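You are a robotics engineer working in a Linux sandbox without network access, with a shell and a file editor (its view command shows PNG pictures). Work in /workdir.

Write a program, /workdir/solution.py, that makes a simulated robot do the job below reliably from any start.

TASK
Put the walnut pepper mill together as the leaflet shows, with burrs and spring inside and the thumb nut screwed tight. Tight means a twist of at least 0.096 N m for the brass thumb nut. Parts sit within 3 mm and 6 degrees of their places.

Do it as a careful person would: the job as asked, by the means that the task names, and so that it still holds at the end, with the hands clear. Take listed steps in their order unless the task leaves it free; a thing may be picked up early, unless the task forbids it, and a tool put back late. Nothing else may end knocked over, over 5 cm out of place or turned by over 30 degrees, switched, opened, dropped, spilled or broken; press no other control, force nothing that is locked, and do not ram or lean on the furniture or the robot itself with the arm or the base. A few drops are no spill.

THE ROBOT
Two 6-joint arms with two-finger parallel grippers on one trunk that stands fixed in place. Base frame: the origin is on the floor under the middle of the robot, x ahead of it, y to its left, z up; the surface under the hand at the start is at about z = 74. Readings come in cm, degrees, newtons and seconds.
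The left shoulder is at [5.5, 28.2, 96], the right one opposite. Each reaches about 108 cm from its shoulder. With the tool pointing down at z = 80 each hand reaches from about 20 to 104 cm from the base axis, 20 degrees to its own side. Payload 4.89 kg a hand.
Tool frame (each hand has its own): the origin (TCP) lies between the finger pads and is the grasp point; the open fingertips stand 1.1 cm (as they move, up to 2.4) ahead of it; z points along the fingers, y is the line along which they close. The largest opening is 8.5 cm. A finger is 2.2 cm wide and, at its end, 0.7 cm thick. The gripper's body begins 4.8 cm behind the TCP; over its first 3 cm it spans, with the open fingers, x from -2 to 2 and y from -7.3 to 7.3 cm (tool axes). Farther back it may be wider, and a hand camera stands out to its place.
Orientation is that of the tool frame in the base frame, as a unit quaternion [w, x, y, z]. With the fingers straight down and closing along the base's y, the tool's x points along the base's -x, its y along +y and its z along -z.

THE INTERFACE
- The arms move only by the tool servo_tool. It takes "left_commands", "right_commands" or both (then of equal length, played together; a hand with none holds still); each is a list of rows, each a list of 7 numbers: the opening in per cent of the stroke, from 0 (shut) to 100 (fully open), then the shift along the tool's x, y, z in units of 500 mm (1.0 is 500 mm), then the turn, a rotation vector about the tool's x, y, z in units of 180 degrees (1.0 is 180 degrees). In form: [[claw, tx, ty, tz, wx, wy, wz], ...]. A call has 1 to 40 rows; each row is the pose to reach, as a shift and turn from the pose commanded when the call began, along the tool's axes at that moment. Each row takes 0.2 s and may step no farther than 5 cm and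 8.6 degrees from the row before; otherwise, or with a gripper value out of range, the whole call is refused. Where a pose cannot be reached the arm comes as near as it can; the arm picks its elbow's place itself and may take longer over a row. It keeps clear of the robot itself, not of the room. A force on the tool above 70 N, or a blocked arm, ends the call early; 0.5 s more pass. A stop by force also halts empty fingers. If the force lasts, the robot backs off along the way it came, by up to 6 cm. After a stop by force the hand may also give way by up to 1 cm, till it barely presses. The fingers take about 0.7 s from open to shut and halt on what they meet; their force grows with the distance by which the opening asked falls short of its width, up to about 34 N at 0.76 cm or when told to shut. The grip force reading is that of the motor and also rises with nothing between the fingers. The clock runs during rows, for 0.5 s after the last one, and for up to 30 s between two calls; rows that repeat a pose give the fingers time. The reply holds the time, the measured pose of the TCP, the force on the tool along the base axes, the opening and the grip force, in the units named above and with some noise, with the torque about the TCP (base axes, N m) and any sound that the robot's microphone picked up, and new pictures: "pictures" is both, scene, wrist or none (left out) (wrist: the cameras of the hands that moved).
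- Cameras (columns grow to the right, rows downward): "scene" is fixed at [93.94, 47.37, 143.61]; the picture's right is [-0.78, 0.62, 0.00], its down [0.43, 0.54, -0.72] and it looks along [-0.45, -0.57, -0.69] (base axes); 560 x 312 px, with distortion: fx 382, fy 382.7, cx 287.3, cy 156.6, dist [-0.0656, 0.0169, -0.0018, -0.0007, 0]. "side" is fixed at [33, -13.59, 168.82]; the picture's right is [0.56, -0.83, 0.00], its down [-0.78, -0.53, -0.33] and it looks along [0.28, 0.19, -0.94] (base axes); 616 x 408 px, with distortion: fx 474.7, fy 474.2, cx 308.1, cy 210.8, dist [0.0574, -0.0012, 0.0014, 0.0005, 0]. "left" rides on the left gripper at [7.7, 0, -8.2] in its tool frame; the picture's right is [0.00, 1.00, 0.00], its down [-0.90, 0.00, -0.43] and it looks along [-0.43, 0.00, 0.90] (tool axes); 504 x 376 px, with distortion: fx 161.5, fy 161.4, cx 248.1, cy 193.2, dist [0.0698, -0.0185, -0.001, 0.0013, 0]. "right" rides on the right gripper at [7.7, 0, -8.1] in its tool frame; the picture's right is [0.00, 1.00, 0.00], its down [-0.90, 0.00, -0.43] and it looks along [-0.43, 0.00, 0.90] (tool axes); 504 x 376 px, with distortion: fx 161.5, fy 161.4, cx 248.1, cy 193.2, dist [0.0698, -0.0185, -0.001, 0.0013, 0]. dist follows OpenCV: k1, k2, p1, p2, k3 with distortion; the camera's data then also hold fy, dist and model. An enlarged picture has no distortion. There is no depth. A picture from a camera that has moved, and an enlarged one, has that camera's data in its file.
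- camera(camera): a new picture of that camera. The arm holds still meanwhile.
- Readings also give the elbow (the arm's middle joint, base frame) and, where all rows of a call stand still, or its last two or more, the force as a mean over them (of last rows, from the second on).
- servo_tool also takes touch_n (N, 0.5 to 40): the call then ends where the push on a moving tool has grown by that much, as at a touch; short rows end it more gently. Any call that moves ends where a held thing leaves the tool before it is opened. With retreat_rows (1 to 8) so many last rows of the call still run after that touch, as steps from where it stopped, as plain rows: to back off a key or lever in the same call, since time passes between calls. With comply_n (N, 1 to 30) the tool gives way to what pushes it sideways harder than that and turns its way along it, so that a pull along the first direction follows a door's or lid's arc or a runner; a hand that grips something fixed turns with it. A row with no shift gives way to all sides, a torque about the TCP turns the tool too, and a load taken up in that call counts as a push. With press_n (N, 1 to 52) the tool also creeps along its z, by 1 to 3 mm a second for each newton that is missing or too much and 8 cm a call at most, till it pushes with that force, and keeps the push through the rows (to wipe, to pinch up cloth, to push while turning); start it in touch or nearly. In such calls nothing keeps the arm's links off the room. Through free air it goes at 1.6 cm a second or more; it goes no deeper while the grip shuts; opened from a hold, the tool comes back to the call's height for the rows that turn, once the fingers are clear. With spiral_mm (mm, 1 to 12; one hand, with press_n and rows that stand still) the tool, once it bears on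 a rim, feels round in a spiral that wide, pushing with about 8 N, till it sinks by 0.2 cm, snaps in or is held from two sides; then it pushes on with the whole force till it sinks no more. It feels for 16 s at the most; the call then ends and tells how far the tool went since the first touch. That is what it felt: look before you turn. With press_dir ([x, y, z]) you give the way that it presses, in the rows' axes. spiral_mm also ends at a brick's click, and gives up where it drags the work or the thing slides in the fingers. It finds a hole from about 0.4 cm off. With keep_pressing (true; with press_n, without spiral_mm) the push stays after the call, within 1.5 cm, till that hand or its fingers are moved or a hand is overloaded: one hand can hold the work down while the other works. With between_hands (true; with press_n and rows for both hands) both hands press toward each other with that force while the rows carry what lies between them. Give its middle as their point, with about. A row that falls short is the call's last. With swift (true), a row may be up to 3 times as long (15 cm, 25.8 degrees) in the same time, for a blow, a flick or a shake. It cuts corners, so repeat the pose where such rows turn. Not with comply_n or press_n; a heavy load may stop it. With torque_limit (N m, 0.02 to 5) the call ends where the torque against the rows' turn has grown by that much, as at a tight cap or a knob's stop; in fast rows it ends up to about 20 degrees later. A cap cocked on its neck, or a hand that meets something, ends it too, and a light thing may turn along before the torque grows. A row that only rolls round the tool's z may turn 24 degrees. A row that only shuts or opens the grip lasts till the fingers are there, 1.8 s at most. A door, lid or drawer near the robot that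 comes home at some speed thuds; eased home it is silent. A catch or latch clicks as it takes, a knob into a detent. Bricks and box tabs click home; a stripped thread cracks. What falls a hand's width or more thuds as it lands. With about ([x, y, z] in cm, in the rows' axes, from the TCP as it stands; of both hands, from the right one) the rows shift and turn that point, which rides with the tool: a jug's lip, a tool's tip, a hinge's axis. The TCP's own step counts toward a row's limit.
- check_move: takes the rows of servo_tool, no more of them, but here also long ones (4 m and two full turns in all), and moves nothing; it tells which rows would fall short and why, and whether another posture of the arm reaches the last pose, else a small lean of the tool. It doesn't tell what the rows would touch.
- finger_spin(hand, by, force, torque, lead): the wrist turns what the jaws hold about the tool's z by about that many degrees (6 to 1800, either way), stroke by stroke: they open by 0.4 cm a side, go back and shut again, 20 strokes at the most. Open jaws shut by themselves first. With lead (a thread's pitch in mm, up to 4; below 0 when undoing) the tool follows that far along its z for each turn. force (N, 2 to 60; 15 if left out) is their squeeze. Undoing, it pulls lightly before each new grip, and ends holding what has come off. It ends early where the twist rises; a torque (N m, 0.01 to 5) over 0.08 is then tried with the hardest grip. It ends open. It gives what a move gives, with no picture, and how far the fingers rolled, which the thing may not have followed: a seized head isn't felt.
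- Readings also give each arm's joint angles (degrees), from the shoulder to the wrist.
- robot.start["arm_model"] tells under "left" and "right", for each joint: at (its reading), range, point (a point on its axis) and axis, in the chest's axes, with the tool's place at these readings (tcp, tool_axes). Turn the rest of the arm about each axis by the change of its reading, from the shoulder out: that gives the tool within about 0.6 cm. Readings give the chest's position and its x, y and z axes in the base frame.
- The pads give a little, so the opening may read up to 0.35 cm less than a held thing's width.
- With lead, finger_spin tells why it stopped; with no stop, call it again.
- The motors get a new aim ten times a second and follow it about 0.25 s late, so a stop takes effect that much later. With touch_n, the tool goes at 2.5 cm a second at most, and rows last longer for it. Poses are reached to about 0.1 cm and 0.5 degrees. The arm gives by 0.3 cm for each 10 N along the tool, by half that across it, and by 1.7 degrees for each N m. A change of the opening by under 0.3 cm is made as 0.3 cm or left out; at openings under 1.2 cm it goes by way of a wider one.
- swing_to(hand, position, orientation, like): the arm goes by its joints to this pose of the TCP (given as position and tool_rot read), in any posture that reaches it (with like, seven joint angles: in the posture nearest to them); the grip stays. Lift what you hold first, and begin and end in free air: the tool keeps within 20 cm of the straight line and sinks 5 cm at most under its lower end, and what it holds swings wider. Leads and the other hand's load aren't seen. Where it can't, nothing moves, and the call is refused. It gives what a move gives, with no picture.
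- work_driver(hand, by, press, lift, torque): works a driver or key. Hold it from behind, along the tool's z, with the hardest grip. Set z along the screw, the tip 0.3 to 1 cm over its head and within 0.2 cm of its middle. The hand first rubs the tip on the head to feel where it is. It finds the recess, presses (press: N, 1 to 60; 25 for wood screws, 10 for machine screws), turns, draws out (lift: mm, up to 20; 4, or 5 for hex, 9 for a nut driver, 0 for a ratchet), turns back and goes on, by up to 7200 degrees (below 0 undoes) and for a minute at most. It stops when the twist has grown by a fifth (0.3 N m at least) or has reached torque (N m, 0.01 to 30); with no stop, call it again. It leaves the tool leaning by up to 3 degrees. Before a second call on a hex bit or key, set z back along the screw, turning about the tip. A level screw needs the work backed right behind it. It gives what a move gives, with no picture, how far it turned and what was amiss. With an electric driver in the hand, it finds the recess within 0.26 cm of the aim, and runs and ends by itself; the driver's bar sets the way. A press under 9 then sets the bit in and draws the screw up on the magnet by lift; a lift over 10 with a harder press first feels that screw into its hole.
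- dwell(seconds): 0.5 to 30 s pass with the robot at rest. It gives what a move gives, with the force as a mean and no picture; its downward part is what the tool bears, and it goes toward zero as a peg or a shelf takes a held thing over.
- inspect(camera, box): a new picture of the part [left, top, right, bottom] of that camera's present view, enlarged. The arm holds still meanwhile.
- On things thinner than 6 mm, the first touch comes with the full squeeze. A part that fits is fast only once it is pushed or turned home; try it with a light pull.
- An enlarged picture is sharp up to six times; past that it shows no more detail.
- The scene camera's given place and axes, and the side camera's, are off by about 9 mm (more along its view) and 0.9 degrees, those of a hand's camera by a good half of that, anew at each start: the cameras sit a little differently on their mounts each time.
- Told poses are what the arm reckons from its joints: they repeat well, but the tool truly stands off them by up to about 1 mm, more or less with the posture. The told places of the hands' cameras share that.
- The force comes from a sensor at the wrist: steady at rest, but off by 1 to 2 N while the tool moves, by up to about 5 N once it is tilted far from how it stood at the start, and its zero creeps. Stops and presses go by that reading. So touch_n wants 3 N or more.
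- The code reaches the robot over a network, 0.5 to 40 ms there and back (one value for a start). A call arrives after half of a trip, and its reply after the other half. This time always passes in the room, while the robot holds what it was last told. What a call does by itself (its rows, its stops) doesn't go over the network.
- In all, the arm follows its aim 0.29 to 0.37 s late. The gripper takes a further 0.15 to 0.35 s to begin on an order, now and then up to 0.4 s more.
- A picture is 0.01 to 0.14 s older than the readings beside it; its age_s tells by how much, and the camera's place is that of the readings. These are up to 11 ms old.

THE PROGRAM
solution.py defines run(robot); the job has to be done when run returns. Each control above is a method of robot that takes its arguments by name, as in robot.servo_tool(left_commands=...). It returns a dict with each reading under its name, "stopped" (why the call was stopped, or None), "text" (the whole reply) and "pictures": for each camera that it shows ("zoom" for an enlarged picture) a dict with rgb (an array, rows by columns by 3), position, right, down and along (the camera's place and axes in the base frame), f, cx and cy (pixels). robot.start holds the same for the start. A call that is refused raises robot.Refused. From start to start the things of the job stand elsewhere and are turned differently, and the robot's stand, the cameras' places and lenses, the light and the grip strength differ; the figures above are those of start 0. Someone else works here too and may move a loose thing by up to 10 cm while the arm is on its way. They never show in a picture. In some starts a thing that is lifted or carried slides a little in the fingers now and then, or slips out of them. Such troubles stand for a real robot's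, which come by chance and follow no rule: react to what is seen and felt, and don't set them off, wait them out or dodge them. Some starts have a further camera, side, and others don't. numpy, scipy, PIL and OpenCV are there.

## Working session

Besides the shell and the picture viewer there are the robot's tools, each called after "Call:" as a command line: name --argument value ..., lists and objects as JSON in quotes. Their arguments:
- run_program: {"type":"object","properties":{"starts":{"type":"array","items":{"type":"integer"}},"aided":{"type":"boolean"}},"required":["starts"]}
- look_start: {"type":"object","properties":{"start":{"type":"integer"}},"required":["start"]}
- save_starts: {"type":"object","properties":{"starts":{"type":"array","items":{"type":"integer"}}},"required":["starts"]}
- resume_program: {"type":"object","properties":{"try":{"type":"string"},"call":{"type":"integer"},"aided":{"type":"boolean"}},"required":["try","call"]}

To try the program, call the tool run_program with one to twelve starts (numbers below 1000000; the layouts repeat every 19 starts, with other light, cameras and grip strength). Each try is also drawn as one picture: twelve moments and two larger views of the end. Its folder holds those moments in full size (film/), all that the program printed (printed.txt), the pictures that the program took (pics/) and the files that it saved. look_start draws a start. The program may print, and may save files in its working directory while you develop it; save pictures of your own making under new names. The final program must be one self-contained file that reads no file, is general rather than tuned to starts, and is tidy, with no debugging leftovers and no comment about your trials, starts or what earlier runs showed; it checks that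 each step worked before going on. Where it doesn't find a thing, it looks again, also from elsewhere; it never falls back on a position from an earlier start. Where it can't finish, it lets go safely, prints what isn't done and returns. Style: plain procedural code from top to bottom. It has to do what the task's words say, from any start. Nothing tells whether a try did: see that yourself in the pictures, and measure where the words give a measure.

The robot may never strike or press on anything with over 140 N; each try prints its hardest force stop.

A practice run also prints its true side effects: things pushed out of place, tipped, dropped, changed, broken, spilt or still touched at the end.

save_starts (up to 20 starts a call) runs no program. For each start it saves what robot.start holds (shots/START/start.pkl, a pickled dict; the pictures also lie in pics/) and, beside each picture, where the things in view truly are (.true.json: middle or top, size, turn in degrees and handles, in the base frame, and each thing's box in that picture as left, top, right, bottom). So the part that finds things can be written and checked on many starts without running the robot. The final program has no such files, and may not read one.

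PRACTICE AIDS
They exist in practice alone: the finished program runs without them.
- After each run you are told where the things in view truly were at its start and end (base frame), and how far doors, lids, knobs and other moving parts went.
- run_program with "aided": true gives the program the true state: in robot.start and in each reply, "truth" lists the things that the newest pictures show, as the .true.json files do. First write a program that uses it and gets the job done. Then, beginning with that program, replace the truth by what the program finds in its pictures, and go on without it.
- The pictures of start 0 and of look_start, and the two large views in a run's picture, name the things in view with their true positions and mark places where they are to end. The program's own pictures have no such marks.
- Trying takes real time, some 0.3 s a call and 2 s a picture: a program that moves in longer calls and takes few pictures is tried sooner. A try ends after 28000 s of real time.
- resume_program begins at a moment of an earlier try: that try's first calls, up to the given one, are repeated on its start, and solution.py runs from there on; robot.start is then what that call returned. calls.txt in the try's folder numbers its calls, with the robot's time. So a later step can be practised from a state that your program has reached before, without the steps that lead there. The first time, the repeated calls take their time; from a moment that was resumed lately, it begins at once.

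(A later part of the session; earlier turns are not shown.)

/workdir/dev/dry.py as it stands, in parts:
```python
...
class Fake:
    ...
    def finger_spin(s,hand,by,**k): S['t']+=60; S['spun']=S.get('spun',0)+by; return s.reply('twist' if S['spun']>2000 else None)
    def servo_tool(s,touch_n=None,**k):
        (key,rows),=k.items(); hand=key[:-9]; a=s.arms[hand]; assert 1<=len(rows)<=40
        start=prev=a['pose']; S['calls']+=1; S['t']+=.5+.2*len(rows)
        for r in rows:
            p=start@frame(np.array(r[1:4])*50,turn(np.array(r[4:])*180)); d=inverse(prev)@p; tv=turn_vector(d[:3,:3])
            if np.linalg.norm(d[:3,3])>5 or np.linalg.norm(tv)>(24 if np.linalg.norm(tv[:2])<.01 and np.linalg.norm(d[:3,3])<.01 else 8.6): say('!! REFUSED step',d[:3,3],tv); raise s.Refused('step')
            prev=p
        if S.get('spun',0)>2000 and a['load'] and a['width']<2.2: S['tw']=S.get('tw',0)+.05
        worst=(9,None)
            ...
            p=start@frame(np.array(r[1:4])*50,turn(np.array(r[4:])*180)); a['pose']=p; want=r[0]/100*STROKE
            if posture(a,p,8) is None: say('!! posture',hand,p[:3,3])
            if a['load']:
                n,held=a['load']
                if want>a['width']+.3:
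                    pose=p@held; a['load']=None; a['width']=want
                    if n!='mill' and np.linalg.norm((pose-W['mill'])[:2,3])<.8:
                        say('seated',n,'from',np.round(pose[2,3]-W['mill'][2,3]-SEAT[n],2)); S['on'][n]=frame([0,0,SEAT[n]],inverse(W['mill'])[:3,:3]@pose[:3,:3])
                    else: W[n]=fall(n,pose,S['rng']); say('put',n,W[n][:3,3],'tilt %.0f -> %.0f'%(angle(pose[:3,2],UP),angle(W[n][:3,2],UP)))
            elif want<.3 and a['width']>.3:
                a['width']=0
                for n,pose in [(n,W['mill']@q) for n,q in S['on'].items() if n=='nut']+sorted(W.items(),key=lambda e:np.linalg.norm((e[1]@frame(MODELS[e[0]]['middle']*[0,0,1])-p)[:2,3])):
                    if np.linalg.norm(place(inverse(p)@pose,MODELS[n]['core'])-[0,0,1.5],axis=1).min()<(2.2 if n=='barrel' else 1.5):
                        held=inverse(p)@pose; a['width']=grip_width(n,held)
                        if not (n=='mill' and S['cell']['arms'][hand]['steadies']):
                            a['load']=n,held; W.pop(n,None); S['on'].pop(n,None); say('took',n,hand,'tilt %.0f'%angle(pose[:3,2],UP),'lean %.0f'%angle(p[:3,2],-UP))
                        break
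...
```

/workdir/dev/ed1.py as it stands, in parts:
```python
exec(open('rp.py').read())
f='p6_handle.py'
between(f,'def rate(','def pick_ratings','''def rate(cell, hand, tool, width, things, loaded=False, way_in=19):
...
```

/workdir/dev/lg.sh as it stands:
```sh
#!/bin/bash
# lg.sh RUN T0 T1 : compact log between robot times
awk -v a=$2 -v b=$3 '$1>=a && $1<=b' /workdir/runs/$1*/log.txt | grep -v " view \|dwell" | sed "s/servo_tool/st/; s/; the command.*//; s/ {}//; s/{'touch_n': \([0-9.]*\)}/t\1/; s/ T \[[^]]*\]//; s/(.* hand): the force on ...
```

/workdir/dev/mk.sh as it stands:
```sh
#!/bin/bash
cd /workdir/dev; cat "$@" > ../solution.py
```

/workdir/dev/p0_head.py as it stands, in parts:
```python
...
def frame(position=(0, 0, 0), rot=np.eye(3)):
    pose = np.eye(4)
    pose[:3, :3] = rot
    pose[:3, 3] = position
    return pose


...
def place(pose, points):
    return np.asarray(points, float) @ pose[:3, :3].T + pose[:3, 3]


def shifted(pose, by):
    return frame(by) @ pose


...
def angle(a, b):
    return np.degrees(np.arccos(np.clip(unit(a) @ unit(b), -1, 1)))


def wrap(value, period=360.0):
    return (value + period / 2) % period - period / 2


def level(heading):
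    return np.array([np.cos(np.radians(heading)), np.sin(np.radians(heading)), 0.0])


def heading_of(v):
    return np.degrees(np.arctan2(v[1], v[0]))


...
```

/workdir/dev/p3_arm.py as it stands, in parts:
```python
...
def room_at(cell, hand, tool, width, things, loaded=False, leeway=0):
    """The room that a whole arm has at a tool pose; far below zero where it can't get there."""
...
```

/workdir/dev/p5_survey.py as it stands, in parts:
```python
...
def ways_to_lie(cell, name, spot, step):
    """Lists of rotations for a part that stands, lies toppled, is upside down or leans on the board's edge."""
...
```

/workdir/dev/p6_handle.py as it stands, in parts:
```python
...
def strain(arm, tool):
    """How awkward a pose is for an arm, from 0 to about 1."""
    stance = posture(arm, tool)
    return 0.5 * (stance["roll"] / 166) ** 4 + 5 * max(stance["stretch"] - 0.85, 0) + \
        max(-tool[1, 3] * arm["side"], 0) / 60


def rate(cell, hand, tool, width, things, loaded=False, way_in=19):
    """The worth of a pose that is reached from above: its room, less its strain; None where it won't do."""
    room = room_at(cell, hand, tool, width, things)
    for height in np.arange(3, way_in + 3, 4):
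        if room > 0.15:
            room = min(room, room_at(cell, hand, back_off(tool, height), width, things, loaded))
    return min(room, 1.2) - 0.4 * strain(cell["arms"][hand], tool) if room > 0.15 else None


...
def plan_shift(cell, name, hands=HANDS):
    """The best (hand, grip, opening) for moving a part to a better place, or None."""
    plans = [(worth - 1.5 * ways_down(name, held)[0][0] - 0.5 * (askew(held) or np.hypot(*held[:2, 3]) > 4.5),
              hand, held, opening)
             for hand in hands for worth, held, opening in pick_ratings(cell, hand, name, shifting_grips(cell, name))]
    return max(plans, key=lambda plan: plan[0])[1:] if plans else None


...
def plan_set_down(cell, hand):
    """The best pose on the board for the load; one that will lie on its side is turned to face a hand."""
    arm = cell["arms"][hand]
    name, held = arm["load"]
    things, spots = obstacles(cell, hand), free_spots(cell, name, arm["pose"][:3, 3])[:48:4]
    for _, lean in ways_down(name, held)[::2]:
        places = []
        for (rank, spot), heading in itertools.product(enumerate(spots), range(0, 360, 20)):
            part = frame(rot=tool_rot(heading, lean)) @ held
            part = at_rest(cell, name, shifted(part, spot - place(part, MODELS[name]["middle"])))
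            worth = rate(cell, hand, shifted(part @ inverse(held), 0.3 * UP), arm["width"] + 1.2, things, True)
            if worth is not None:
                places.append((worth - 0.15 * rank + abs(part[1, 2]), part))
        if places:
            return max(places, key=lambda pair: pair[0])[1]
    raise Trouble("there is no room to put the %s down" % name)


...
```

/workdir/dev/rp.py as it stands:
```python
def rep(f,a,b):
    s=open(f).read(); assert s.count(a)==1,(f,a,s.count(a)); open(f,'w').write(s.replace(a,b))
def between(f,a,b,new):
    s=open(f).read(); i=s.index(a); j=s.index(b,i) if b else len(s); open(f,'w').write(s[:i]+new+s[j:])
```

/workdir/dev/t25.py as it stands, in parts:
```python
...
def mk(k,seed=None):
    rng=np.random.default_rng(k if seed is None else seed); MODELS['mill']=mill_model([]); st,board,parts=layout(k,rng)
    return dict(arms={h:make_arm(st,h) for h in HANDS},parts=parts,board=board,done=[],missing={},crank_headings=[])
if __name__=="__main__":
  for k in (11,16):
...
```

```bash
cd /workdir/dev; export OMP_NUM_THREADS=1; cat d1.txt; python - <<'E'
exec(open('rp.py').read())
rep('p6_handle.py','''    room = room_at(cell, hand, tool, width, things)
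    for height in np.arange''','''    arm = cell["arms"][hand]
    room = room_at(cell, hand, tool, width, things) if tool[1, 3] * arm["side"] > -32 else 0
    for height in np.arange''')
rep('p6_handle.py','''0.4 * strain(cell["arms"][hand], tool) if room''','''0.4 * strain(arm, tool) if room''')
E
pkill -f dry.py; (timeout 570 python dry.py "[5,0,2,3,4,6,8]" 0 0 0 > d1.txt 2>&1 &) ; timeout 570 python dry.py "[9,10,12,14,15,16,17,18]" 0 0 0 > d2.txt 2>&1; cat d1.txt d2.txt
```

```text
1 1 PRINT the mill is put together | t 618 calls 189 cpu 39 moves  slips 0
7 7 PRINT the mill is put together | t 644 calls 193 cpu 37 moves  slips 0
13 13 PRINT the mill is put together | t 620 calls 190 cpu 31 moves  slips 0
11 11 PRINT the mill is put together | t 733 calls 235 cpu 67 moves mill cone cone slips 0
5 5 PRINT the mill is put together | t 725 calls 226 cpu 57 moves nut nut slips 0
      1 x !! room -2.30 right [62.587  1.508 77.334] nut w 2.0
      1 x !! room -1.90 right [62.587  1.508 77.334] None w 3.2
0 0 PRINT the mill is put together | t 644 calls 202 cpu 53 moves nut slips 0
2 2 PRINT the mill is put together | t 602 calls 189 cpu 46 moves  slips 0
3 3 PRINT the mill is put together | t 644 calls 203 cpu 52 moves nut slips 0
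4 4 PRINT the mill is put together | t 628 calls 195 cpu 50 moves  slips 0
6 6 PRINT the mill is put together | t 603 calls 187 cpu 44 moves  slips 0
8 8 PRINT the mill is put together | t 621 calls 191 cpu 57 moves  slips 0
9 9 PRINT the mill is put together | t 616 calls 191 cpu 42 moves  slips 0
10 10 PRINT the mill is put together | t 650 calls 206 cpu 52 moves mill slips 0
12 12 PRINT the mill is put together | t 655 calls 205 cpu 53 moves ring slips 0
      1 x !! room -2.45 right [66.571  2.411 77.09 ] ring w 3.19995706455827
      1 x !! room -1.93 right [66.571  2.411 77.09 ] None w 4.3999570645582695
14 14 PRINT the mill is put together | t 611 calls 189 cpu 54 moves  slips 0
15 15 PRINT the mill is put together | t 596 calls 186 cpu 51 moves  slips 0
16 16 PRINT the mill is put together | t 679 calls 216 cpu 64 moves cone cone slips 0
17 17 PRINT the mill is put together | t 605 calls 187 cpu 50 moves  slips 0
18 18 PRINT the mill is put together | t 666 calls 205 cpu 47 moves barrel slips 0
```

```bash
cd /workdir/dev; ./mk.sh p[0-9]_*.py dbg.py r6.py
```

```text
(no output)
```

Call:
run_program --starts '[12,18,39,41,42,44]' --aided true

```text
start 12: the program ran to its end; ended at 1483 s after 584 calls; force stops 0; side effects: none; picture: runs/024_start12/film.png
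truly, at the start (base frame, cm): mill foot middle [57.5, -8.6, 82.6], turned -90.0 degrees; white cone burr middle [47.4, -28.9, 76.0], turned 136.0 degrees; grey ring burr middle [44.7, -3.3, 75.5], turned 88.0 degrees; steel spring middle [71.2, -3.7, 76.4], turned 161.0 degrees; walnut barrel middle [58.7, 14.3, 79.6], turned 51.0 degrees; brass bearing disc middle [66.1, -11.5, 75.7], turned 61.0 degrees; walnut mill head middle [66.7, -36.2, 76.4], turned -144.0 degrees; brass crank middle [50.3, -11.4, 76.3], turned -58.0 degrees; brass thumb nut middle [47.2, 1.4, 76.1], turned -165.0 degrees; grey plastic board middle [61.0, -8.6, 74.6], turned -90.0 degrees; pepper mill leaflet middle [87.5, -5.2, 87.3], turned -91.0 degrees
truly, at the end (base frame, cm): mill foot middle [57.4, -8.6, 82.6], turned -92.0 degrees; white cone burr middle [57.4, -8.5, 77.4], turned 178.0 degrees; grey ring burr middle [57.4, -8.6, 77.5], turned 10.0 degrees; steel spring middle [57.5, -8.5, 79.4], turned 70.0 degrees; walnut barrel middle [57.5, -8.5, 81.0], turned 19.0 degrees; brass bearing disc middle [57.4, -8.5, 85.3], turned 42.0 degrees; walnut mill head middle [57.4, -8.5, 87.0], turned -131.0 degrees; brass crank middle [57.4, -10.9, 89.3], turned -93.0 degrees; brass thumb nut middle [57.4, -8.6, 90.1], turned 163.0 degrees; herb rub tin middle [33.8, 56.5, 75.2], turned -79.0 degrees; brown gift box right inner wall middle [34.5, 65.8, 74.1], turned to -0.0 degrees (shut 90.0, open 0.0); brown gift box right lid wing middle [50.2, 73.8, 74.1], turned to 0.0 degrees (shut 90.0, open 0.0)
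truly, parts that move: brown gift box right inner wall turns from 90 (shut) to 0 (open) degrees: -0 at the start, -0 to -0 on the way, -0 at the end; brown gift box right wall top turns from 90 (shut) to 0 (open) degrees: -0 at the start, -0 to -0 on the way, -0 at the end; brown gift box right back ear turns from 90 (shut) to 0 (open) degrees: 0 at the start, 0 to 0 on the way, 0 at the end; brown gift box right lid wing turns from 90 (shut) to 0 (open) degrees: 0 at the start, 0 to 0 on the way, 0 at the end; brown gift box right outer wall turns from 90 (shut) to 0 (open) degrees: -0 at the start, -0 to -0 on the way, -0 at the end
582 #188 the ring has slipped out of the fingers
683 #221 the ring has slipped out of the fingers
1454 #571 the nut stands a twist of 0.14 N m
1483 #584 the mill is put together

start 18: the program ran to its end; ended at 1552 s after 482 calls; force stops 0; side effects: none; picture: runs/024_start18/film.png
truly, at the start (base frame, cm): mill foot middle [69.2, 7.9, 82.6], turned -57.0 degrees; white cone burr middle [43.7, 0.1, 74.8], turned -139.0 degrees; grey ring burr middle [55.6, 2.6, 76.1], turned 93.0 degrees; steel spring middle [73.6, -16.1, 76.4], turned -178.0 degrees; walnut barrel middle [40.5, 5.9, 76.7], turned -90.0 degrees; brass bearing disc middle [71.0, -2.3, 75.7], turned 113.0 degrees; walnut mill head middle [65.3, -13.6, 76.4], turned -73.0 degrees; brass crank middle [52.5, -36.6, 75.1], turned 159.0 degrees; brass thumb nut middle [51.9, -11.1, 76.1], turned -32.0 degrees; grey plastic board middle [60.8, -7.0, 74.6], turned -90.0 degrees; pepper mill leaflet middle [87.6, -2.9, 87.3], turned -88.0 degrees
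truly, at the end (base frame, cm): mill foot middle [69.3, 7.9, 82.6], turned -56.0 degrees; white cone burr middle [69.2, 7.9, 77.4], turned -146.0 degrees; grey ring burr middle [69.3, 7.9, 77.5], turned 23.0 degrees; steel spring middle [69.2, 8.0, 79.4], turned -49.0 degrees; walnut barrel middle [69.3, 8.0, 81.0], turned 38.0 degrees; brass bearing disc middle [69.2, 8.0, 85.3], turned 131.0 degrees; walnut mill head middle [69.2, 8.0, 87.0], turned -68.0 degrees; brass crank middle [51.6, -36.1, 74.8], turned -160.0 degrees; brass thumb nut middle [51.9, -11.1, 76.1], turned -32.0 degrees; herb rub tin middle [33.8, 56.5, 75.2], turned -79.0 degrees; brown gift box right inner wall middle [34.5, 65.8, 74.1], turned to -0.0 degrees (shut 90.0, open 0.0); brown gift box right back ear middle [42.3, 72.8, 74.1], turned to 0.0 degrees (shut 90.0, open 0.0); brown gift box right lid wing middle [50.2, 73.8, 74.1], turned to 0.0 degrees (shut 90.0, open 0.0); brown gift box right outer wall middle [34.5, 71.9, 74.1], turned to -0.0 degrees (shut 90.0, open 0.0)
truly, parts that move: window handle turns from 0 (shut) to 90 (open) degrees: 0 at the start, 0 to 0 on the way, 0 at the end; brown gift box right inner wall turns from 90 (shut) to 0 (open) degrees: -0 at the start, -0 to -0 on the way, -0 at the end; brown gift box right back ear turns from 90 (shut) to 0 (open) degrees: 0 at the start, 0 to 0 on the way, 0 at the end; brown gift box right lid wing turns from 90 (shut) to 0 (open) degrees: 0 at the start, 0 to 0 on the way, 0 at the end; brown gift box right outer wall turns from 90 (shut) to 0 (open) degrees: -0 at the start, -0 to -0 on the way, -0 at the end
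538 #240 the crank has slipped out of the fingers
655 #272 the crank has slipped out of the fingers
712 #294 no hand can get at the crank
784 #310 no hand can get at the crank
892 #329 no hand can get at the crank
938 #345 no hand can get at the crank
1011 #361 no hand can get at the crank
1119 #380 no hand can get at the crank
1201 #399 no hand can get at the crank
1245 #415 no hand can get at the crank
1305 #431 no hand can get at the crank
1369 #447 no hand can get at the crank
1474 #465 no hand can get at the crank
1519 #481 the crank could not be put on
1552 #482 not done: crank, nut

start 39: the program ran to its end; ended at 1191 s after 447 calls; force stops 0; side effects: none; picture: runs/024_start39/film.png
truly, at the start (base frame, cm): mill foot middle [70.8, 15.9, 82.6], turned 173.0 degrees; white cone burr middle [50.0, 13.2, 76.0], turned -64.0 degrees; grey ring burr middle [43.4, 0.5, 74.9], turned 37.0 degrees; steel spring middle [62.9, -1.6, 76.4], turned 87.0 degrees; walnut barrel middle [65.9, 26.1, 79.6], turned 100.0 degrees; brass bearing disc middle [69.3, 2.4, 75.7], turned -41.0 degrees; walnut mill head middle [61.3, -22.9, 76.4], turned -17.0 degrees; brass crank middle [55.0, 8.0, 76.3], turned -33.0 degrees; brass thumb nut middle [43.4, 12.1, 74.9], turned -17.0 degrees; grey plastic board middle [60.9, 4.5, 74.6], turned -90.0 degrees; pepper mill leaflet middle [87.4, 0.3, 87.3], turned -90.0 degrees
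truly, at the end (base frame, cm): mill foot middle [70.7, 15.9, 82.6], turned 175.0 degrees; white cone burr middle [70.6, 15.8, 77.4], turned -94.0 degrees; grey ring burr middle [70.7, 15.9, 77.5], turned -51.0 degrees; steel spring middle [70.8, 15.9, 79.4], turned -12.0 degrees; walnut barrel middle [70.7, 15.9, 81.0], turned 100.0 degrees; brass bearing disc middle [70.7, 15.9, 85.3], turned -50.0 degrees; walnut mill head middle [70.7, 15.9, 87.0], turned 24.0 degrees; brass crank middle [68.3, 16.0, 89.3], turned 175.0 degrees; brass thumb nut middle [70.7, 15.9, 90.1], turned -133.0 degrees; herb rub tin middle [33.8, 66.5, 75.2], turned -79.0 degrees; brown gift box right inner wall middle [34.5, 75.8, 74.1], turned to -0.0 degrees (shut 90.0, open 0.0)
truly, parts that move: brown gift box right inner wall turns from 90 (shut) to 0 (open) degrees: -0 at the start, -0 to -0 on the way, -0 at the end
316 #148 the disc is not where it should be
433 #183 the left hand was stopped on its way
435 #184 the disc has slipped out of the fingers
718 #295 the crank has slipped out of the fingers
1156 #434 the nut stands a twist of 0.21 N m
1190 #447 the mill is put together

start 41: the program ran to its end; ended at 891 s after 395 calls; force stops 0; side effects: none; picture: runs/024_start41/film.png
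truly, at the start (base frame, cm): mill foot middle [61.7, -18.6, 82.6], turned -38.0 degrees; white cone burr middle [60.6, -5.9, 76.0], turned 178.0 degrees; grey ring burr middle [50.6, -13.5, 75.6], turned -123.0 degrees; steel spring middle [76.8, -19.6, 76.4], turned -38.0 degrees; walnut barrel middle [73.6, 13.9, 79.6], turned -13.0 degrees; brass bearing disc middle [71.0, -17.8, 75.7], turned 133.0 degrees; walnut mill head middle [76.8, -9.1, 76.4], turned 102.0 degrees; brass crank middle [54.9, -6.6, 76.3], turned 93.0 degrees; brass thumb nut middle [50.5, -3.0, 74.9], turned 4.0 degrees; grey plastic board middle [65.8, -12.0, 74.6], turned -90.0 degrees; pepper mill leaflet middle [92.1, -11.8, 87.3], turned -91.0 degrees
truly, at the end (base frame, cm): mill foot middle [61.7, -18.7, 82.6], turned -38.0 degrees; white cone burr middle [61.7, -18.7, 77.4], turned 141.0 degrees; grey ring burr middle [61.7, -18.6, 77.5], turned -93.0 degrees; steel spring middle [61.7, -18.6, 79.4], turned -153.0 degrees; walnut barrel middle [61.6, -18.7, 81.0], turned 113.0 degrees; brass bearing disc middle [61.6, -18.6, 85.3], turned -173.0 degrees; walnut mill head middle [61.7, -18.7, 87.0], turned 94.0 degrees; brass crank middle [63.5, -20.2, 89.3], turned -41.0 degrees; brass thumb nut middle [61.7, -18.7, 90.1], turned 10.0 degrees; herb rub tin middle [38.8, 51.5, 75.2], turned -79.0 degrees; brown gift box right inner wall middle [39.5, 60.8, 74.1], turned to -0.0 degrees (shut 90.0, open 0.0); brown gift box right wall top middle [39.5, 63.8, 74.1], turned to -0.0 degrees (shut 90.0, open 0.0); brown gift box right back ear middle [47.3, 67.8, 74.1], turned to 0.0 degrees (shut 90.0, open 0.0); brown gift box right outer wall middle [39.5, 66.9, 74.1], turned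 to -0.0 degrees (shut 90.0, open 0.0); brown gift box right lid wing middle [55.2, 68.8, 74.1], turned to 0.0 degrees (shut 90.0, open 0.0); brown gift box right front ear middle [31.7, 67.8, 74.1], turned to -0.0 degrees (shut 90.0, open 0.0)
truly, parts that move: brown gift box right inner wall turns from 90 (shut) to 0 (open) degrees: -0 at the start, -0 to -0 on the way, -0 at the end; brown gift box right wall top turns from 90 (shut) to 0 (open) degrees: -0 at the start, -0 to -0 on the way, -0 at the end; brown gift box right back ear turns from 90 (shut) to 0 (open) degrees: 0 at the start, 0 to 0 on the way, 0 at the end; brown gift box right outer wall turns from 90 (shut) to 0 (open) degrees: -0 at the start, -0 to -0 on the way, -0 at the end; brown gift box right lid wing turns from 90 (shut) to 0 (open) degrees: 0 at the start, 0 to 0 on the way, 0 at the end; brown gift box right front ear turns from 90 (shut) to 0 (open) degrees: -0 at the start, -0 to -0 on the way, -0 at the end
862 #382 the nut stands a twist of 0.20 N m
891 #395 the mill is put together

start 42: the program ran to its end; ended at 816 s after 327 calls; force stops 0; side effects: none; picture: runs/024_start42/film.png
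truly, at the start (base frame, cm): mill foot middle [61.3, 1.3, 82.6], turned -90.0 degrees; white cone burr middle [55.6, -1.1, 76.0], turned 1.0 degrees; grey ring burr middle [53.7, 3.4, 76.1], turned 138.0 degrees; steel spring middle [77.2, -16.1, 76.4], turned 28.0 degrees; walnut barrel middle [66.0, 25.7, 79.6], turned 151.0 degrees; brass bearing disc middle [74.6, 5.1, 75.7], turned -112.0 degrees; walnut mill head middle [64.8, -16.3, 76.4], turned 177.0 degrees; brass crank middle [49.7, -8.9, 75.9], turned -125.0 degrees; brass thumb nut middle [55.8, -16.3, 76.1], turned 65.0 degrees; grey plastic board middle [64.8, 1.3, 74.6], turned -90.0 degrees; pepper mill leaflet middle [93.0, 1.1, 87.3], turned -89.0 degrees
truly, at the end (base frame, cm): mill foot middle [61.3, 1.4, 82.6], turned -87.0 degrees; white cone burr middle [61.4, 1.3, 77.4], turned 4.0 degrees; grey ring burr middle [61.3, 1.4, 77.5], turned -71.0 degrees; steel spring middle [61.4, 1.4, 79.4], turned -145.0 degrees; walnut barrel middle [61.3, 1.3, 81.0], turned 127.0 degrees; brass bearing disc middle [61.4, 1.3, 85.3], turned -123.0 degrees; walnut mill head middle [61.4, 1.3, 87.0], turned -179.0 degrees; brass crank middle [61.3, 3.7, 89.3], turned 91.0 degrees; brass thumb nut middle [61.3, 1.4, 90.1], turned 83.0 degrees; herb rub tin middle [38.8, 61.5, 75.2], turned -79.0 degrees; brown gift box right inner wall middle [39.5, 70.8, 74.1], turned to -0.0 degrees (shut 90.0, open 0.0); brown gift box right wall top middle [39.5, 73.8, 74.1], turned to -0.0 degrees (shut 90.0, open 0.0); brown gift box right outer wall middle [39.5, 76.9, 74.1], turned to -0.0 degrees (shut 90.0, open 0.0); brown gift box right back ear middle [47.3, 77.8, 74.1], turned to 0.0 degrees (shut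 90.0, open 0.0)
truly, parts that move: brown gift box right inner wall turns from 90 (shut) to 0 (open) degrees: -0 at the start, -0 to -0 on the way, -0 at the end; brown gift box right wall top turns from 90 (shut) to 0 (open) degrees: -0 at the start, -0 to -0 on the way, -0 at the end; brown gift box right outer wall turns from 90 (shut) to 0 (open) degrees: -0 at the start, -0 to -0 on the way, -0 at the end; brown gift box right back ear turns from 90 (shut) to 0 (open) degrees: 0 at the start, 0 to 0 on the way, 0 at the end
784 #314 the nut stands a twist of 0.26 N m
816 #327 the mill is put together

start 44: the program ran to its end; ended at 1118 s after 389 calls; force stops 0; side effects: none; picture: runs/024_start44/film.png
truly, at the start (base frame, cm): mill foot middle [62.1, 18.9, 82.6], turned 75.0 degrees; white cone burr middle [50.3, -6.4, 74.8], turned -31.0 degrees; grey ring burr middle [52.4, 7.5, 76.1], turned 154.0 degrees; steel spring middle [77.4, 11.1, 76.4], turned -96.0 degrees; walnut barrel middle [76.1, 26.0, 79.6], turned 65.0 degrees; brass bearing disc middle [74.2, 5.2, 75.7], turned -85.0 degrees; walnut mill head middle [76.8, -5.4, 76.4], turned 149.0 degrees; brass crank middle [53.5, -15.9, 76.3], turned 31.0 degrees; brass thumb nut middle [53.5, -20.9, 76.1], turned 150.0 degrees; grey plastic board middle [65.8, 3.0, 74.6], turned -90.0 degrees; pepper mill leaflet middle [92.4, 5.8, 87.3], turned -90.0 degrees
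truly, at the end (base frame, cm): mill foot middle [62.0, 19.0, 82.6], turned 79.0 degrees; white cone burr middle [62.0, 19.0, 77.4], turned -14.0 degrees; grey ring burr middle [62.0, 19.0, 77.5], turned 167.0 degrees; steel spring middle [62.0, 19.0, 79.4], turned 3.0 degrees; walnut barrel middle [62.0, 19.0, 81.0], turned 52.0 degrees; brass bearing disc middle [62.0, 19.0, 85.3], turned -83.0 degrees; walnut mill head middle [62.1, 19.0, 87.0], turned 163.0 degrees; brass crank middle [59.7, 19.5, 89.3], turned 166.0 degrees; brass thumb nut middle [62.0, 19.0, 90.1], turned 137.0 degrees; herb rub tin middle [38.8, 66.5, 75.2], turned -79.0 degrees; brown gift box right inner wall middle [39.5, 75.8, 74.1], turned to -0.0 degrees (shut 90.0, open 0.0)
truly, parts that move: brown gift box right inner wall turns from 90 (shut) to 0 (open) degrees: -0 at the start, -0 to -0 on the way, -0 at the end
162 #64 the ring is not where it should be
1087 #376 the nut stands a twist of 0.23 N m
1118 #389 the mill is put together
```

```bash
cd /workdir/dev; ./lg.sh 024_start18 500 730 200 | cut -c1-260
```

```text
500.9 #228 st right 3 [75.22  3.67 94.42] F [0.1, 0.1, 0.3] w 1.51 j7 4.4  
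502.5 #230 st right 4 [71.   15.55 94.41] F [-0.4, -0.2, 0.2] w 1.51 j7 13.1  
502.5    fit [] [68, 69] 0.57 [69.18  8.1  75.06] z [ 0.01 -0.    1.  ] yaw 32.5
502.5    fit [] [68, 69] 0.57 [69.18  8.08 75.06] z [ 0.01 -0.    1.  ] yaw 33.4
502.5    fit [] [68, 69] 0.33 [69.29  8.08 75.  ] z [-0.   -0.01  1.  ] yaw 34.2
502.5 == find_on_shaft ['right', 'head'] -> -0.005932036779160654
502.5 PRINT the head is on
502.5 checkpoint crank 231
502.5 == stands_well [] -> True
517.1 #232 st right 16 [ 54.64 -37.07  94.38] F [0.4, -1.0, -1.8] w 3.72 j7 -96.6  
517.1    rest crank [70] 0.68 [ 54.76 -37.45  74.  ] z [-0.01 -0.05  1.  ] yaw 158.8
521.9 #234 st right 1 [ 54.58 -37.18  94.43] F [0.7, 0.0, -1.5] w 3.72 j7 -97.7  
528.5 #235 st right 16 t10 [ 54.71 -37.21  80.08] F [0.6, -0.3, -1.4] w 3.72 j7 -97.7  
528.5    rest crank [70, 71] 0.65 [ 54.74 -37.47  74.01] z [0. 0. 1.] yaw 159.7
532.8 #237 st right 3 [ 54.78 -37.08  79.04] F [0.5, -0.8, -1.3] w 3.72 j7 -97.3  
534.7 #238 st right 6 t6 [ 54.78 -37.11  76.52] F [0.6, -0.7, -1.7] w 3.72 j7 -97.4  
536.6 #239 st right 3 [ 54.8  -37.1   76.62] F [0.5, -1.3, 0.9] w 1.77 j7 -97.4  
538.4 #240 st right 5 [ 54.78 -37.1   79.06] F [0.7, -0.5, -1.8] w 0.0 j7 -97.4 stopped in row 5 (right hand): the held thing left the tool
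538.4 PRINT the crank has slipped out of the fingers
541.5 #241 st right 12 [ 54.79 -37.1   94.47] F [0.4, -0.4, -1.9] w 0.0 j7 -97.4  
543.2 #242 st right 3 [ 54.79 -37.1   94.48] F [0.3, -0.4, -2.0] w 1.48 j7 -97.4  
548.4 #243 st right 22 [62.25 -5.   95.59] F [-0.2, 0.2, 0.8] w 1.48 j7 58.7  
550.0 #244 st right 5 [63.96  2.27 95.84] F [0.1, -0.1, 0.2] w 1.48 j7 96.6  
551.8 #246 st right 5 [77.22  7.09 95.82] F [0.0, 0.2, 0.2] w 1.48 j7 95.5  
551.8    fit [] [72, 73] 0.16 [69.19  8.26 75.04] z [0.02 0.01 1.  ] yaw 93.4
551.8    fit [] [72, 73] 0.19 [68.87  9.66 76.34] z [ 0.03 -0.12  0.99] yaw -76.9
551.8    fit [] [72, 73] 0.60 [69.23  8.09 75.17] z [ 0. -0.  1.] yaw 33.8
551.8 == find_on_shaft ['right', 'crank'] -> None
561.1 #248 st right 18 [ 45.99 -46.03 105.2 ] F [-0.2, 0.0, 0.2] w 1.48 j7 -25.0  
564.2 #249 st left 12 [ 57.98   8.78 107.09] F [0.8, 0.2, -0.5] w 8.53 j7 19.9  
564.2 guesses mill 29 [69.3  8.  82.6] t0; mill 29 [69.3  8.  82.6] t0; mill 30 [69.3  8.  82.6] t0; crank 4 [ 52.2 -13.7  76.3] t0; crank 3 [ 51.1 -13.6  76.3] t0; nut 9 [ 51.9 -11.   76.2] t0;
597.9 #256 st left 12 [ 45.88  46.01 105.24] F [0.4, -0.2, -1.6] w 8.53 j7 -25.5  
600.2 #257 st right 8 [ 58.32 -23.04 107.17] F [0.1, 0.0, 0.3] w 8.48 j7 6.2  
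600.2 guesses crank 17 [ 52.3 -37.7  75.1] t0; nut 10 [ 51.9 -11.1  76.2] t0; nut 5 [ 54.4 -36.6  75. ] t2;
600.2 checkpoint crank 263
600.2 == stands_well [] -> True
634.5 #264 st right 14 [ 54.52 -36.42  94.5 ] F [0.7, -0.5, -1.1] w 3.43 j7 -78.8  
634.5    rest crank [86] 0.73 [ 54.53 -36.86  74.  ] z [-0.  0.  1.] yaw -156.6
638.6 #266 st right 1 [ 54.6  -36.59  94.51] F [0.9, -0.4, -1.3] w 3.43 j7 -78.9  
645.1 #267 st right 16 t10 [ 54.6  -36.56  80.41] F [0.2, -0.6, -1.0] w 3.43 j7 -78.9  
645.1    rest crank [86, 87] 0.67 [ 54.51 -36.83  74.  ] z [-0.  0.  1.] yaw -156.5
649.0 #269 st right 3 [ 54.52 -36.51  79.41] F [1.1, -0.3, -1.4] w 3.43 j7 -78.8  
651.1 #270 st right 7 t6 [ 54.52 -36.54  76.91] F [0.6, -1.0, -1.3] w 3.43 j7 -78.8  
653.0 #271 st right 3 [ 54.52 -36.52  76.92] F [0.4, -0.8, -1.1] w 1.72 j7 -78.6  
654.8 #272 st right 5 [ 54.51 -36.51  79.42] F [0.0, -0.8, -2.0] w 0.0 j7 -78.6 stopped in row 5 (right hand): the held thing left the tool
654.8 PRINT the crank has slipped out of the fingers
657.9 #273 st right 12 [ 54.52 -36.5   94.52] F [0.2, -0.5, -2.0] w 0.0 j7 -78.6  
661.7 #274 st right 15 [ 46.06 -45.99 105.17] F [0.0, 0.5, 0.3] w 0.0 j7 -25.1  
663.8 #275 st left 3 [ 45.9   45.99 105.24] F [0.4, 0.1, -1.3] w 1.48 j7 -25.3  
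666.7 #276 st left 11 [ 69.91  19.65 105.18] F [0.7, 0.6, -0.3] w 1.48 j7 7.7  
668.9 #278 st left 7 [ 69.85  -3.7  105.08] F [0.3, 0.5, -0.7] w 1.48 j7 25.6  
668.9    fit [] [88, 89] 0.13 [70.74  7.67 75.66] z [-0.15  0.02  0.99] yaw 172.5
668.9    fit [] [88, 89] 0.15 [69.37  8.21 76.3 ] z [-0.01 -0.01  1.  ] yaw 175.8
668.9    fit [] [88, 89] 0.60 [69.26  8.07 75.14] z [-0. -0.  1.] yaw 33.9
668.9 == find_on_shaft ['left', 'crank'] -> None
675.6 #280 st left 5 [ 58.06   8.83 107.17] F [1.0, -0.1, -0.4] w 8.53 j7 19.7  
675.6 guesses mill 29 [69.2  8.1 82.6] t0; mill 29 [69.2  8.1 82.6] t0; mill 29 [69.2  8.1 82.6] t0; mill 29 [69.2  8.1 82.6] t0; crank 4 [ 52.5 -13.6  76.3] t0; crank 3 [ 51.4 -13.6  75.8] t162; nut 
709.4 #287 st left 12 [ 45.89  46.02 105.22] F [1.1, -0.1, -0.8] w 8.53 j7 -25.6  
711.8 #288 st right 8 [ 58.34 -23.07 107.19] F [0.1, -0.2, 0.0] w 8.53 j7 6.0  
711.8 guesses mill 21 [ 52.9 -15.7  78.6] t97; crank 11 [ 51.7 -36.   74.9] t92; nut 11 [ 51.9 -11.1  76.2] t0;
711.8 checkpoint crank 294
711.8 == stands_well [] -> True
711.8 PRINT no hand can get at the crank
```

View /workdir/runs/024_start18/film.png

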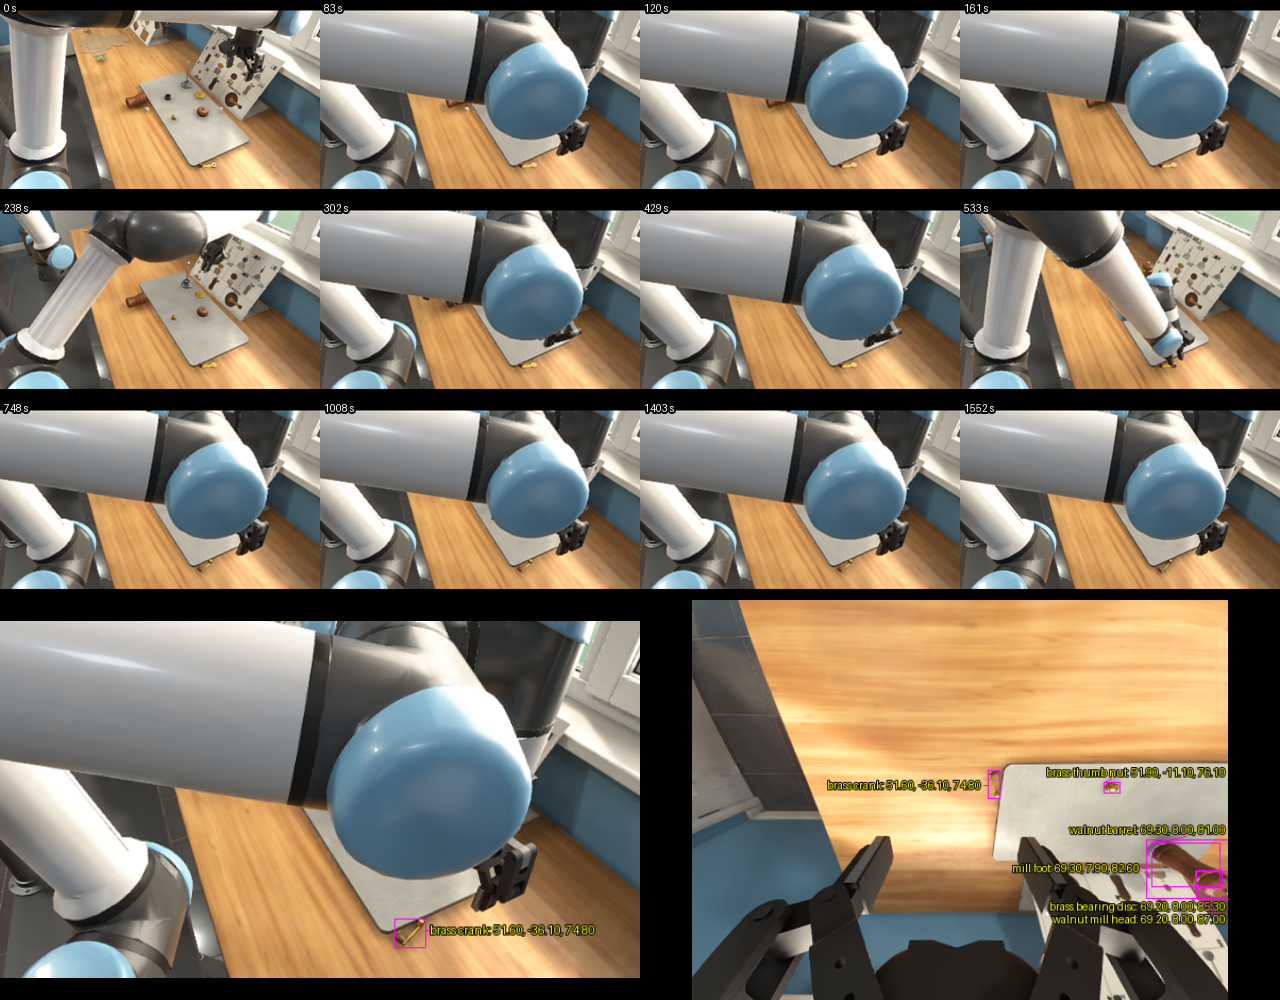

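```bash
cd /workdir/runs; for d in 019* 020* 021* 024*; do grep -B9 "slipped out" $d/log.txt | grep -v " view \| fit \|rest \|==" | grep -B3 "slipped out" | sed "s/servo_tool/st/; s/; the command.*//; s/ {}//; s/{'touch_n': \([0-9.]*\)}/t\1/; s/ T \[[^]]*\]//; s/(.* hand): the force on the tool changed by as much as was asked/TOUCH/; s/(.* hand): the held thing left the tool/LEFT/" | cut -c1-130 | sed "s/^/$d /" | grep -v -- "--$"; done | head -120
```

```text
021_start10 565.9 #213 st left 3 [ 61.84   8.22 102.28] F [-0.9, -0.5, 0.6] w 4.99 j7 5.7  
021_start10 567.3 #214 st left 3 [ 61.84   8.21 100.69] F [-0.9, -0.1, 0.5] w 3.52 j7 5.7 stopped in row 3 LEFT
021_start10 568.6 #215 st left 3 [ 61.75   8.2  100.66] F [-0.4, 0.3, 1.6] w 0.0 j7 5.7  
021_start10 568.6 PRINT the barrel has slipped out of the fingers
021_start11 98.8 #36 st right 7 t6 [58.41 -7.04 76.53] F [1.0, -1.6, 2.1] w 3.64 j7 21.8  
021_start11 100.7 #37 st right 3 [58.4  -7.01 76.63] F [0.3, -1.9, 3.2] w 1.76 j7 21.8  
021_start11 101.8 #38 st right 5 [58.4  -7.01 78.16] F [0.9, -1.8, 0.1] w 0.0 j7 21.8 stopped in row 3 LEFT
021_start11 101.8 PRINT the cone has slipped out of the fingers
021_start18 162.1 #65 st left 3 [55.87  2.5  77.9 ] F [1.8, -0.3, 0.7] w 3.2 j7 -2.8  
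021_start18 163.8 #66 st left 5 [55.87  2.51 80.44] F [2.8, 0.0, -0.2] w 3.2 j7 -2.8  
021_start18 167.1 #68 st left 10 [55.85  2.53 94.78] F [2.1, -0.5, 1.0] w 0.0 j7 -2.8 stopped in row 10 LEFT
021_start18 167.1 PRINT the ring has slipped out of the fingers
021_start5 1169.3 #510 dwell left 0 {'seconds': 0.5} [62.22  0.34 92.26] F [-0.7, 0.3, 0.1] w 3.01 j7 0.0  
021_start5 1170.3 #511 dwell left 0 {'seconds': 0.5} [62.22  0.34 92.26] F [-0.8, 0.7, 0.3] w 3.01 j7 0.0  
021_start5 1172.4 #512 st left 3 [62.22  0.34 92.26] F [-0.9, 1.0, 0.3] w 0.0 j7 0.0  
021_start5 1172.4 PRINT the nut has slipped out of the fingers
024_start12 577.8 #186 st right 7 t6 [ 62.16 -20.71  77.92] F [0.5, -0.6, -0.2] w 4.84 j7 -5.7  
024_start12 580.3 #187 st right 3 [ 62.13 -20.64  77.93] F [0.9, -1.5, 3.0] w 3.19 j7 -5.6  
024_start12 582.0 #188 st right 5 [ 62.1  -20.62  80.41] F [0.1, -0.6, -0.6] w 0.0 j7 -5.6 stopped in row 5 LEFT
024_start12 582.0 PRINT the ring has slipped out of the fingers
024_start12 679.4 #218 st right 3 [ 62.06 -20.69  77.91] F [0.5, -0.5, 0.4] w 3.19 j7 -5.3  
024_start12 681.0 #219 st right 5 [ 62.03 -20.69  80.4 ] F [0.4, -1.0, -1.0] w 3.19 j7 -5.3  
024_start12 683.1 #221 st right 10 [ 62.02 -20.7   86.92] F [0.5, -0.6, -0.7] w 0.0 j7 -5.3 stopped in row 5 LEFT
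024_start12 683.1 PRINT the ring has slipped out of the fingers
024_start18 534.7 #238 st right 6 t6 [ 54.78 -37.11  76.52] F [0.6, -0.7, -1.7] w 3.72 j7 -97.4  
024_start18 536.6 #239 st right 3 [ 54.8  -37.1   76.62] F [0.5, -1.3, 0.9] w 1.77 j7 -97.4  
024_start18 538.4 #240 st right 5 [ 54.78 -37.1   79.06] F [0.7, -0.5, -1.8] w 0.0 j7 -97.4 stopped in row 5 LEFT
024_start18 538.4 PRINT the crank has slipped out of the fingers
024_start18 651.1 #270 st right 7 t6 [ 54.52 -36.54  76.91] F [0.6, -1.0, -1.3] w 3.43 j7 -78.8  
024_start18 653.0 #271 st right 3 [ 54.52 -36.52  76.92] F [0.4, -0.8, -1.1] w 1.72 j7 -78.6  
024_start18 654.8 #272 st right 5 [ 54.51 -36.51  79.42] F [0.0, -0.8, -2.0] w 0.0 j7 -78.6 stopped in row 5 LEFT
024_start18 654.8 PRINT the crank has slipped out of the fingers
024_start39 433.0 #183 st left 10 [64.12 10.23 86.33] F [-0.3, -0.1, -0.3] w 3.84 j7 15.3 stopped in row 5 LEFT
024_start39 433.0 PRINT the left hand was stopped on its way
024_start39 435.0 #184 st left 7 [64.11 10.26 94.61] F [0.0, -0.3, -0.2] w 0.0 j7 15.3  
024_start39 435.0 PRINT the disc has slipped out of the fingers
024_start39 714.4 #293 st left 6 t6 [61.55  2.65 77.81] F [0.7, 0.2, 1.3] w 3.36 j7 -5.4  
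024_start39 716.2 #294 st left 3 [61.57  2.67 77.86] F [1.5, -0.5, 3.5] w 1.79 j7 -5.4  
024_start39 717.5 #295 st left 5 [61.51  2.71 80.3 ] F [0.5, 0.2, 0.1] w 0.0 j7 -5.4 stopped in row 5 LEFT
024_start39 717.5 PRINT the crank has slipped out of the fingers
```

```bash
cd /workdir/dev; cat t25.py | head -30; cat > t33.py <<'E'
exec(open('t25.py').read().replace('__name__=="__main__"',"False"))
P=builtins.print
rng=np.random.default_rng(1)
cell=mk(18); board=cell['board']; mill=cell['parts']['mill']
for n in sys.argv[1].split(','):
    ways=ways_to_lie(dict(board=board,done=[]),n,None,9)
    for wi,way in enumerate(ways):
        bad=[]; N=int(sys.argv[2])
        for k in range(N):
            rot=way[rng.integers(len(way))]; out=board[:3,:3]@level([180,90,270][k%3]); half=[14,28,28][k%3]
            along=np.cross(UP,out)*rng.uniform(-10,10)
            p=frame(board[:3,3]+along-rot@MODELS[n]['middle'],rot); sk=place(p,MODELS[n]['edges'][:,:3])
            gap=rng.choice([0.02,0.3,0.7]); low=sk[sk[:,2]<sk[:,2].min()+1.2]
            p=shifted(p,out*(half+gap-((low-board[:3,3])@out).min())); p=shifted(p,(74-sk[:,2].min())*UP)
            cell['parts']={'mill':mill,n:p}
            if plan_shift(cell,n) is None: bad.append((gap,int(wrap(heading_of(p[:3,2] if abs(p[2,2])<.7 else p[:3,0])-heading_of(out)))))
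        P(n,'tilt %.0f'%angle(way[0][:,2],UP),'bad %d/%d'%(len(bad),N),[(float(a),b) for a,b in bad],flush=True)
E
export OMP_NUM_THREADS=1; (python t33.py crank,cone,ring,spring 18 > d1.txt 2>&1 &); timeout 500 python t33.py barrel,disc,head,nut 18 > d2.txt 2>&1; sleep 20; cat d1.txt d2.txt
```

```text
import sys
exec(open('dry.py').read().replace("__name__=='__main__'","False"))
def why(cell,hand,tool,width,things,loaded=False):
    arm=cell['arms'][hand]; st=posture(arm,tool)
    if st is None: return 'no posture'
    b=gripper_boxes(tool,width)+link_boxes(st['joints'])+(load_box(arm,tool) if loaded else [])
    c=[clearance(cell,[x],things) for x in b]; k=int(np.argmin(c))
    e=clearance(cell,[b[k]],(np.zeros((1,3)),np.ones(1)))
    return 'box %d room %.2f (env %.2f) roll %.0f'%(k,c[k],e,st['roll'])
def mk(k,seed=None):
    rng=np.random.default_rng(k if seed is None else seed); MODELS['mill']=mill_model([]); st,board,parts=layout(k,rng)
    return dict(arms={h:make_arm(st,h) for h in HANDS},parts=parts,board=board,done=[],missing={},crank_headings=[])
if __name__=="__main__":
  for k in (11,16):
    cell=mk(k); p=cell['parts']['cone']; print=builtins.print
    print(k,'cone in board',place(inverse(cell['board']),place(p,MODELS['cone']['middle'])),'axis',p[:3,2], 'board',cell['board'][:3,3])
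    print({n:np.round(place(inverse(cell['board']),q[:3,3])[:2],1) for n,q in cell['parts'].items()})
    hand='right' if p[1,3]<0 else 'left'
    pts,w=obstacles(cell,hand,['cone'],False)
    for held in shifting_grips(cell,'cone')[-18:]+[g for g in shifting_grips(cell,'cone') if (p@inverse(g))[2,2]<-.9][:12]:
        tool=p@inverse(held); print(tool[:3,3],tool[:3,2],tool[:3,1],why(cell,hand,tool,grip_width('cone',held)+.9,(pts,w)))
crank tilt 0 bad 0/18 []
crank tilt 90 bad 9/18 [(0.3, 126), (0.3, 162), (0.3, 162), (0.02, 108), (0.7, -162), (0.02, -144), (0.3, 117), (0.7, 144), (0.7, 117)]
crank tilt 90 bad 11/18 [(0.3, -153), (0.7, -108), (0.7, -144), (0.7, -90), (0.3, -135), (0.7, -81), (0.3, -162), (0.02, 126), (0.3, -90), (0.7, -135), (0.3, 162)]
crank tilt 163 bad 8/18 [(0.7, -90), (0.7, 54), (0.3, 81), (0.3, 72), (0.02, 45), (0.7, 45), (0.02, -72), (0.02, 108)]
cone tilt 0 bad 4/18 [(0.02, 81), (0.02, 36), (0.02, -126), (0.02, -9)]
cone tilt 92 bad 0/18 []
cone tilt 180 bad 9/18 [(0.02, -81), (0.02, -171), (0.02, -36), (0.02, 36), (0.02, -99), (0.02, 36), (0.02, -171), (0.02, -63), (0.02, 90)]
ring tilt 0 bad 0/18 []
ring tilt 90 bad 0/18 []
ring tilt 180 bad 0/18 []
spring tilt 0 bad 0/18 []
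spring tilt 90 bad 0/18 []
barrel tilt 0 bad 0/18 []
barrel tilt 91 bad 0/18 []
barrel tilt 180 bad 0/18 []
disc tilt 0 bad 0/18 []
disc tilt 180 bad 0/18 []
head tilt 0 bad 0/18 []
head tilt 90 bad 0/18 []
head tilt 180 bad 0/18 []
nut tilt 0 bad 0/18 []
nut tilt 90 bad 0/18 []
nut tilt 180 bad 0/18 []
```

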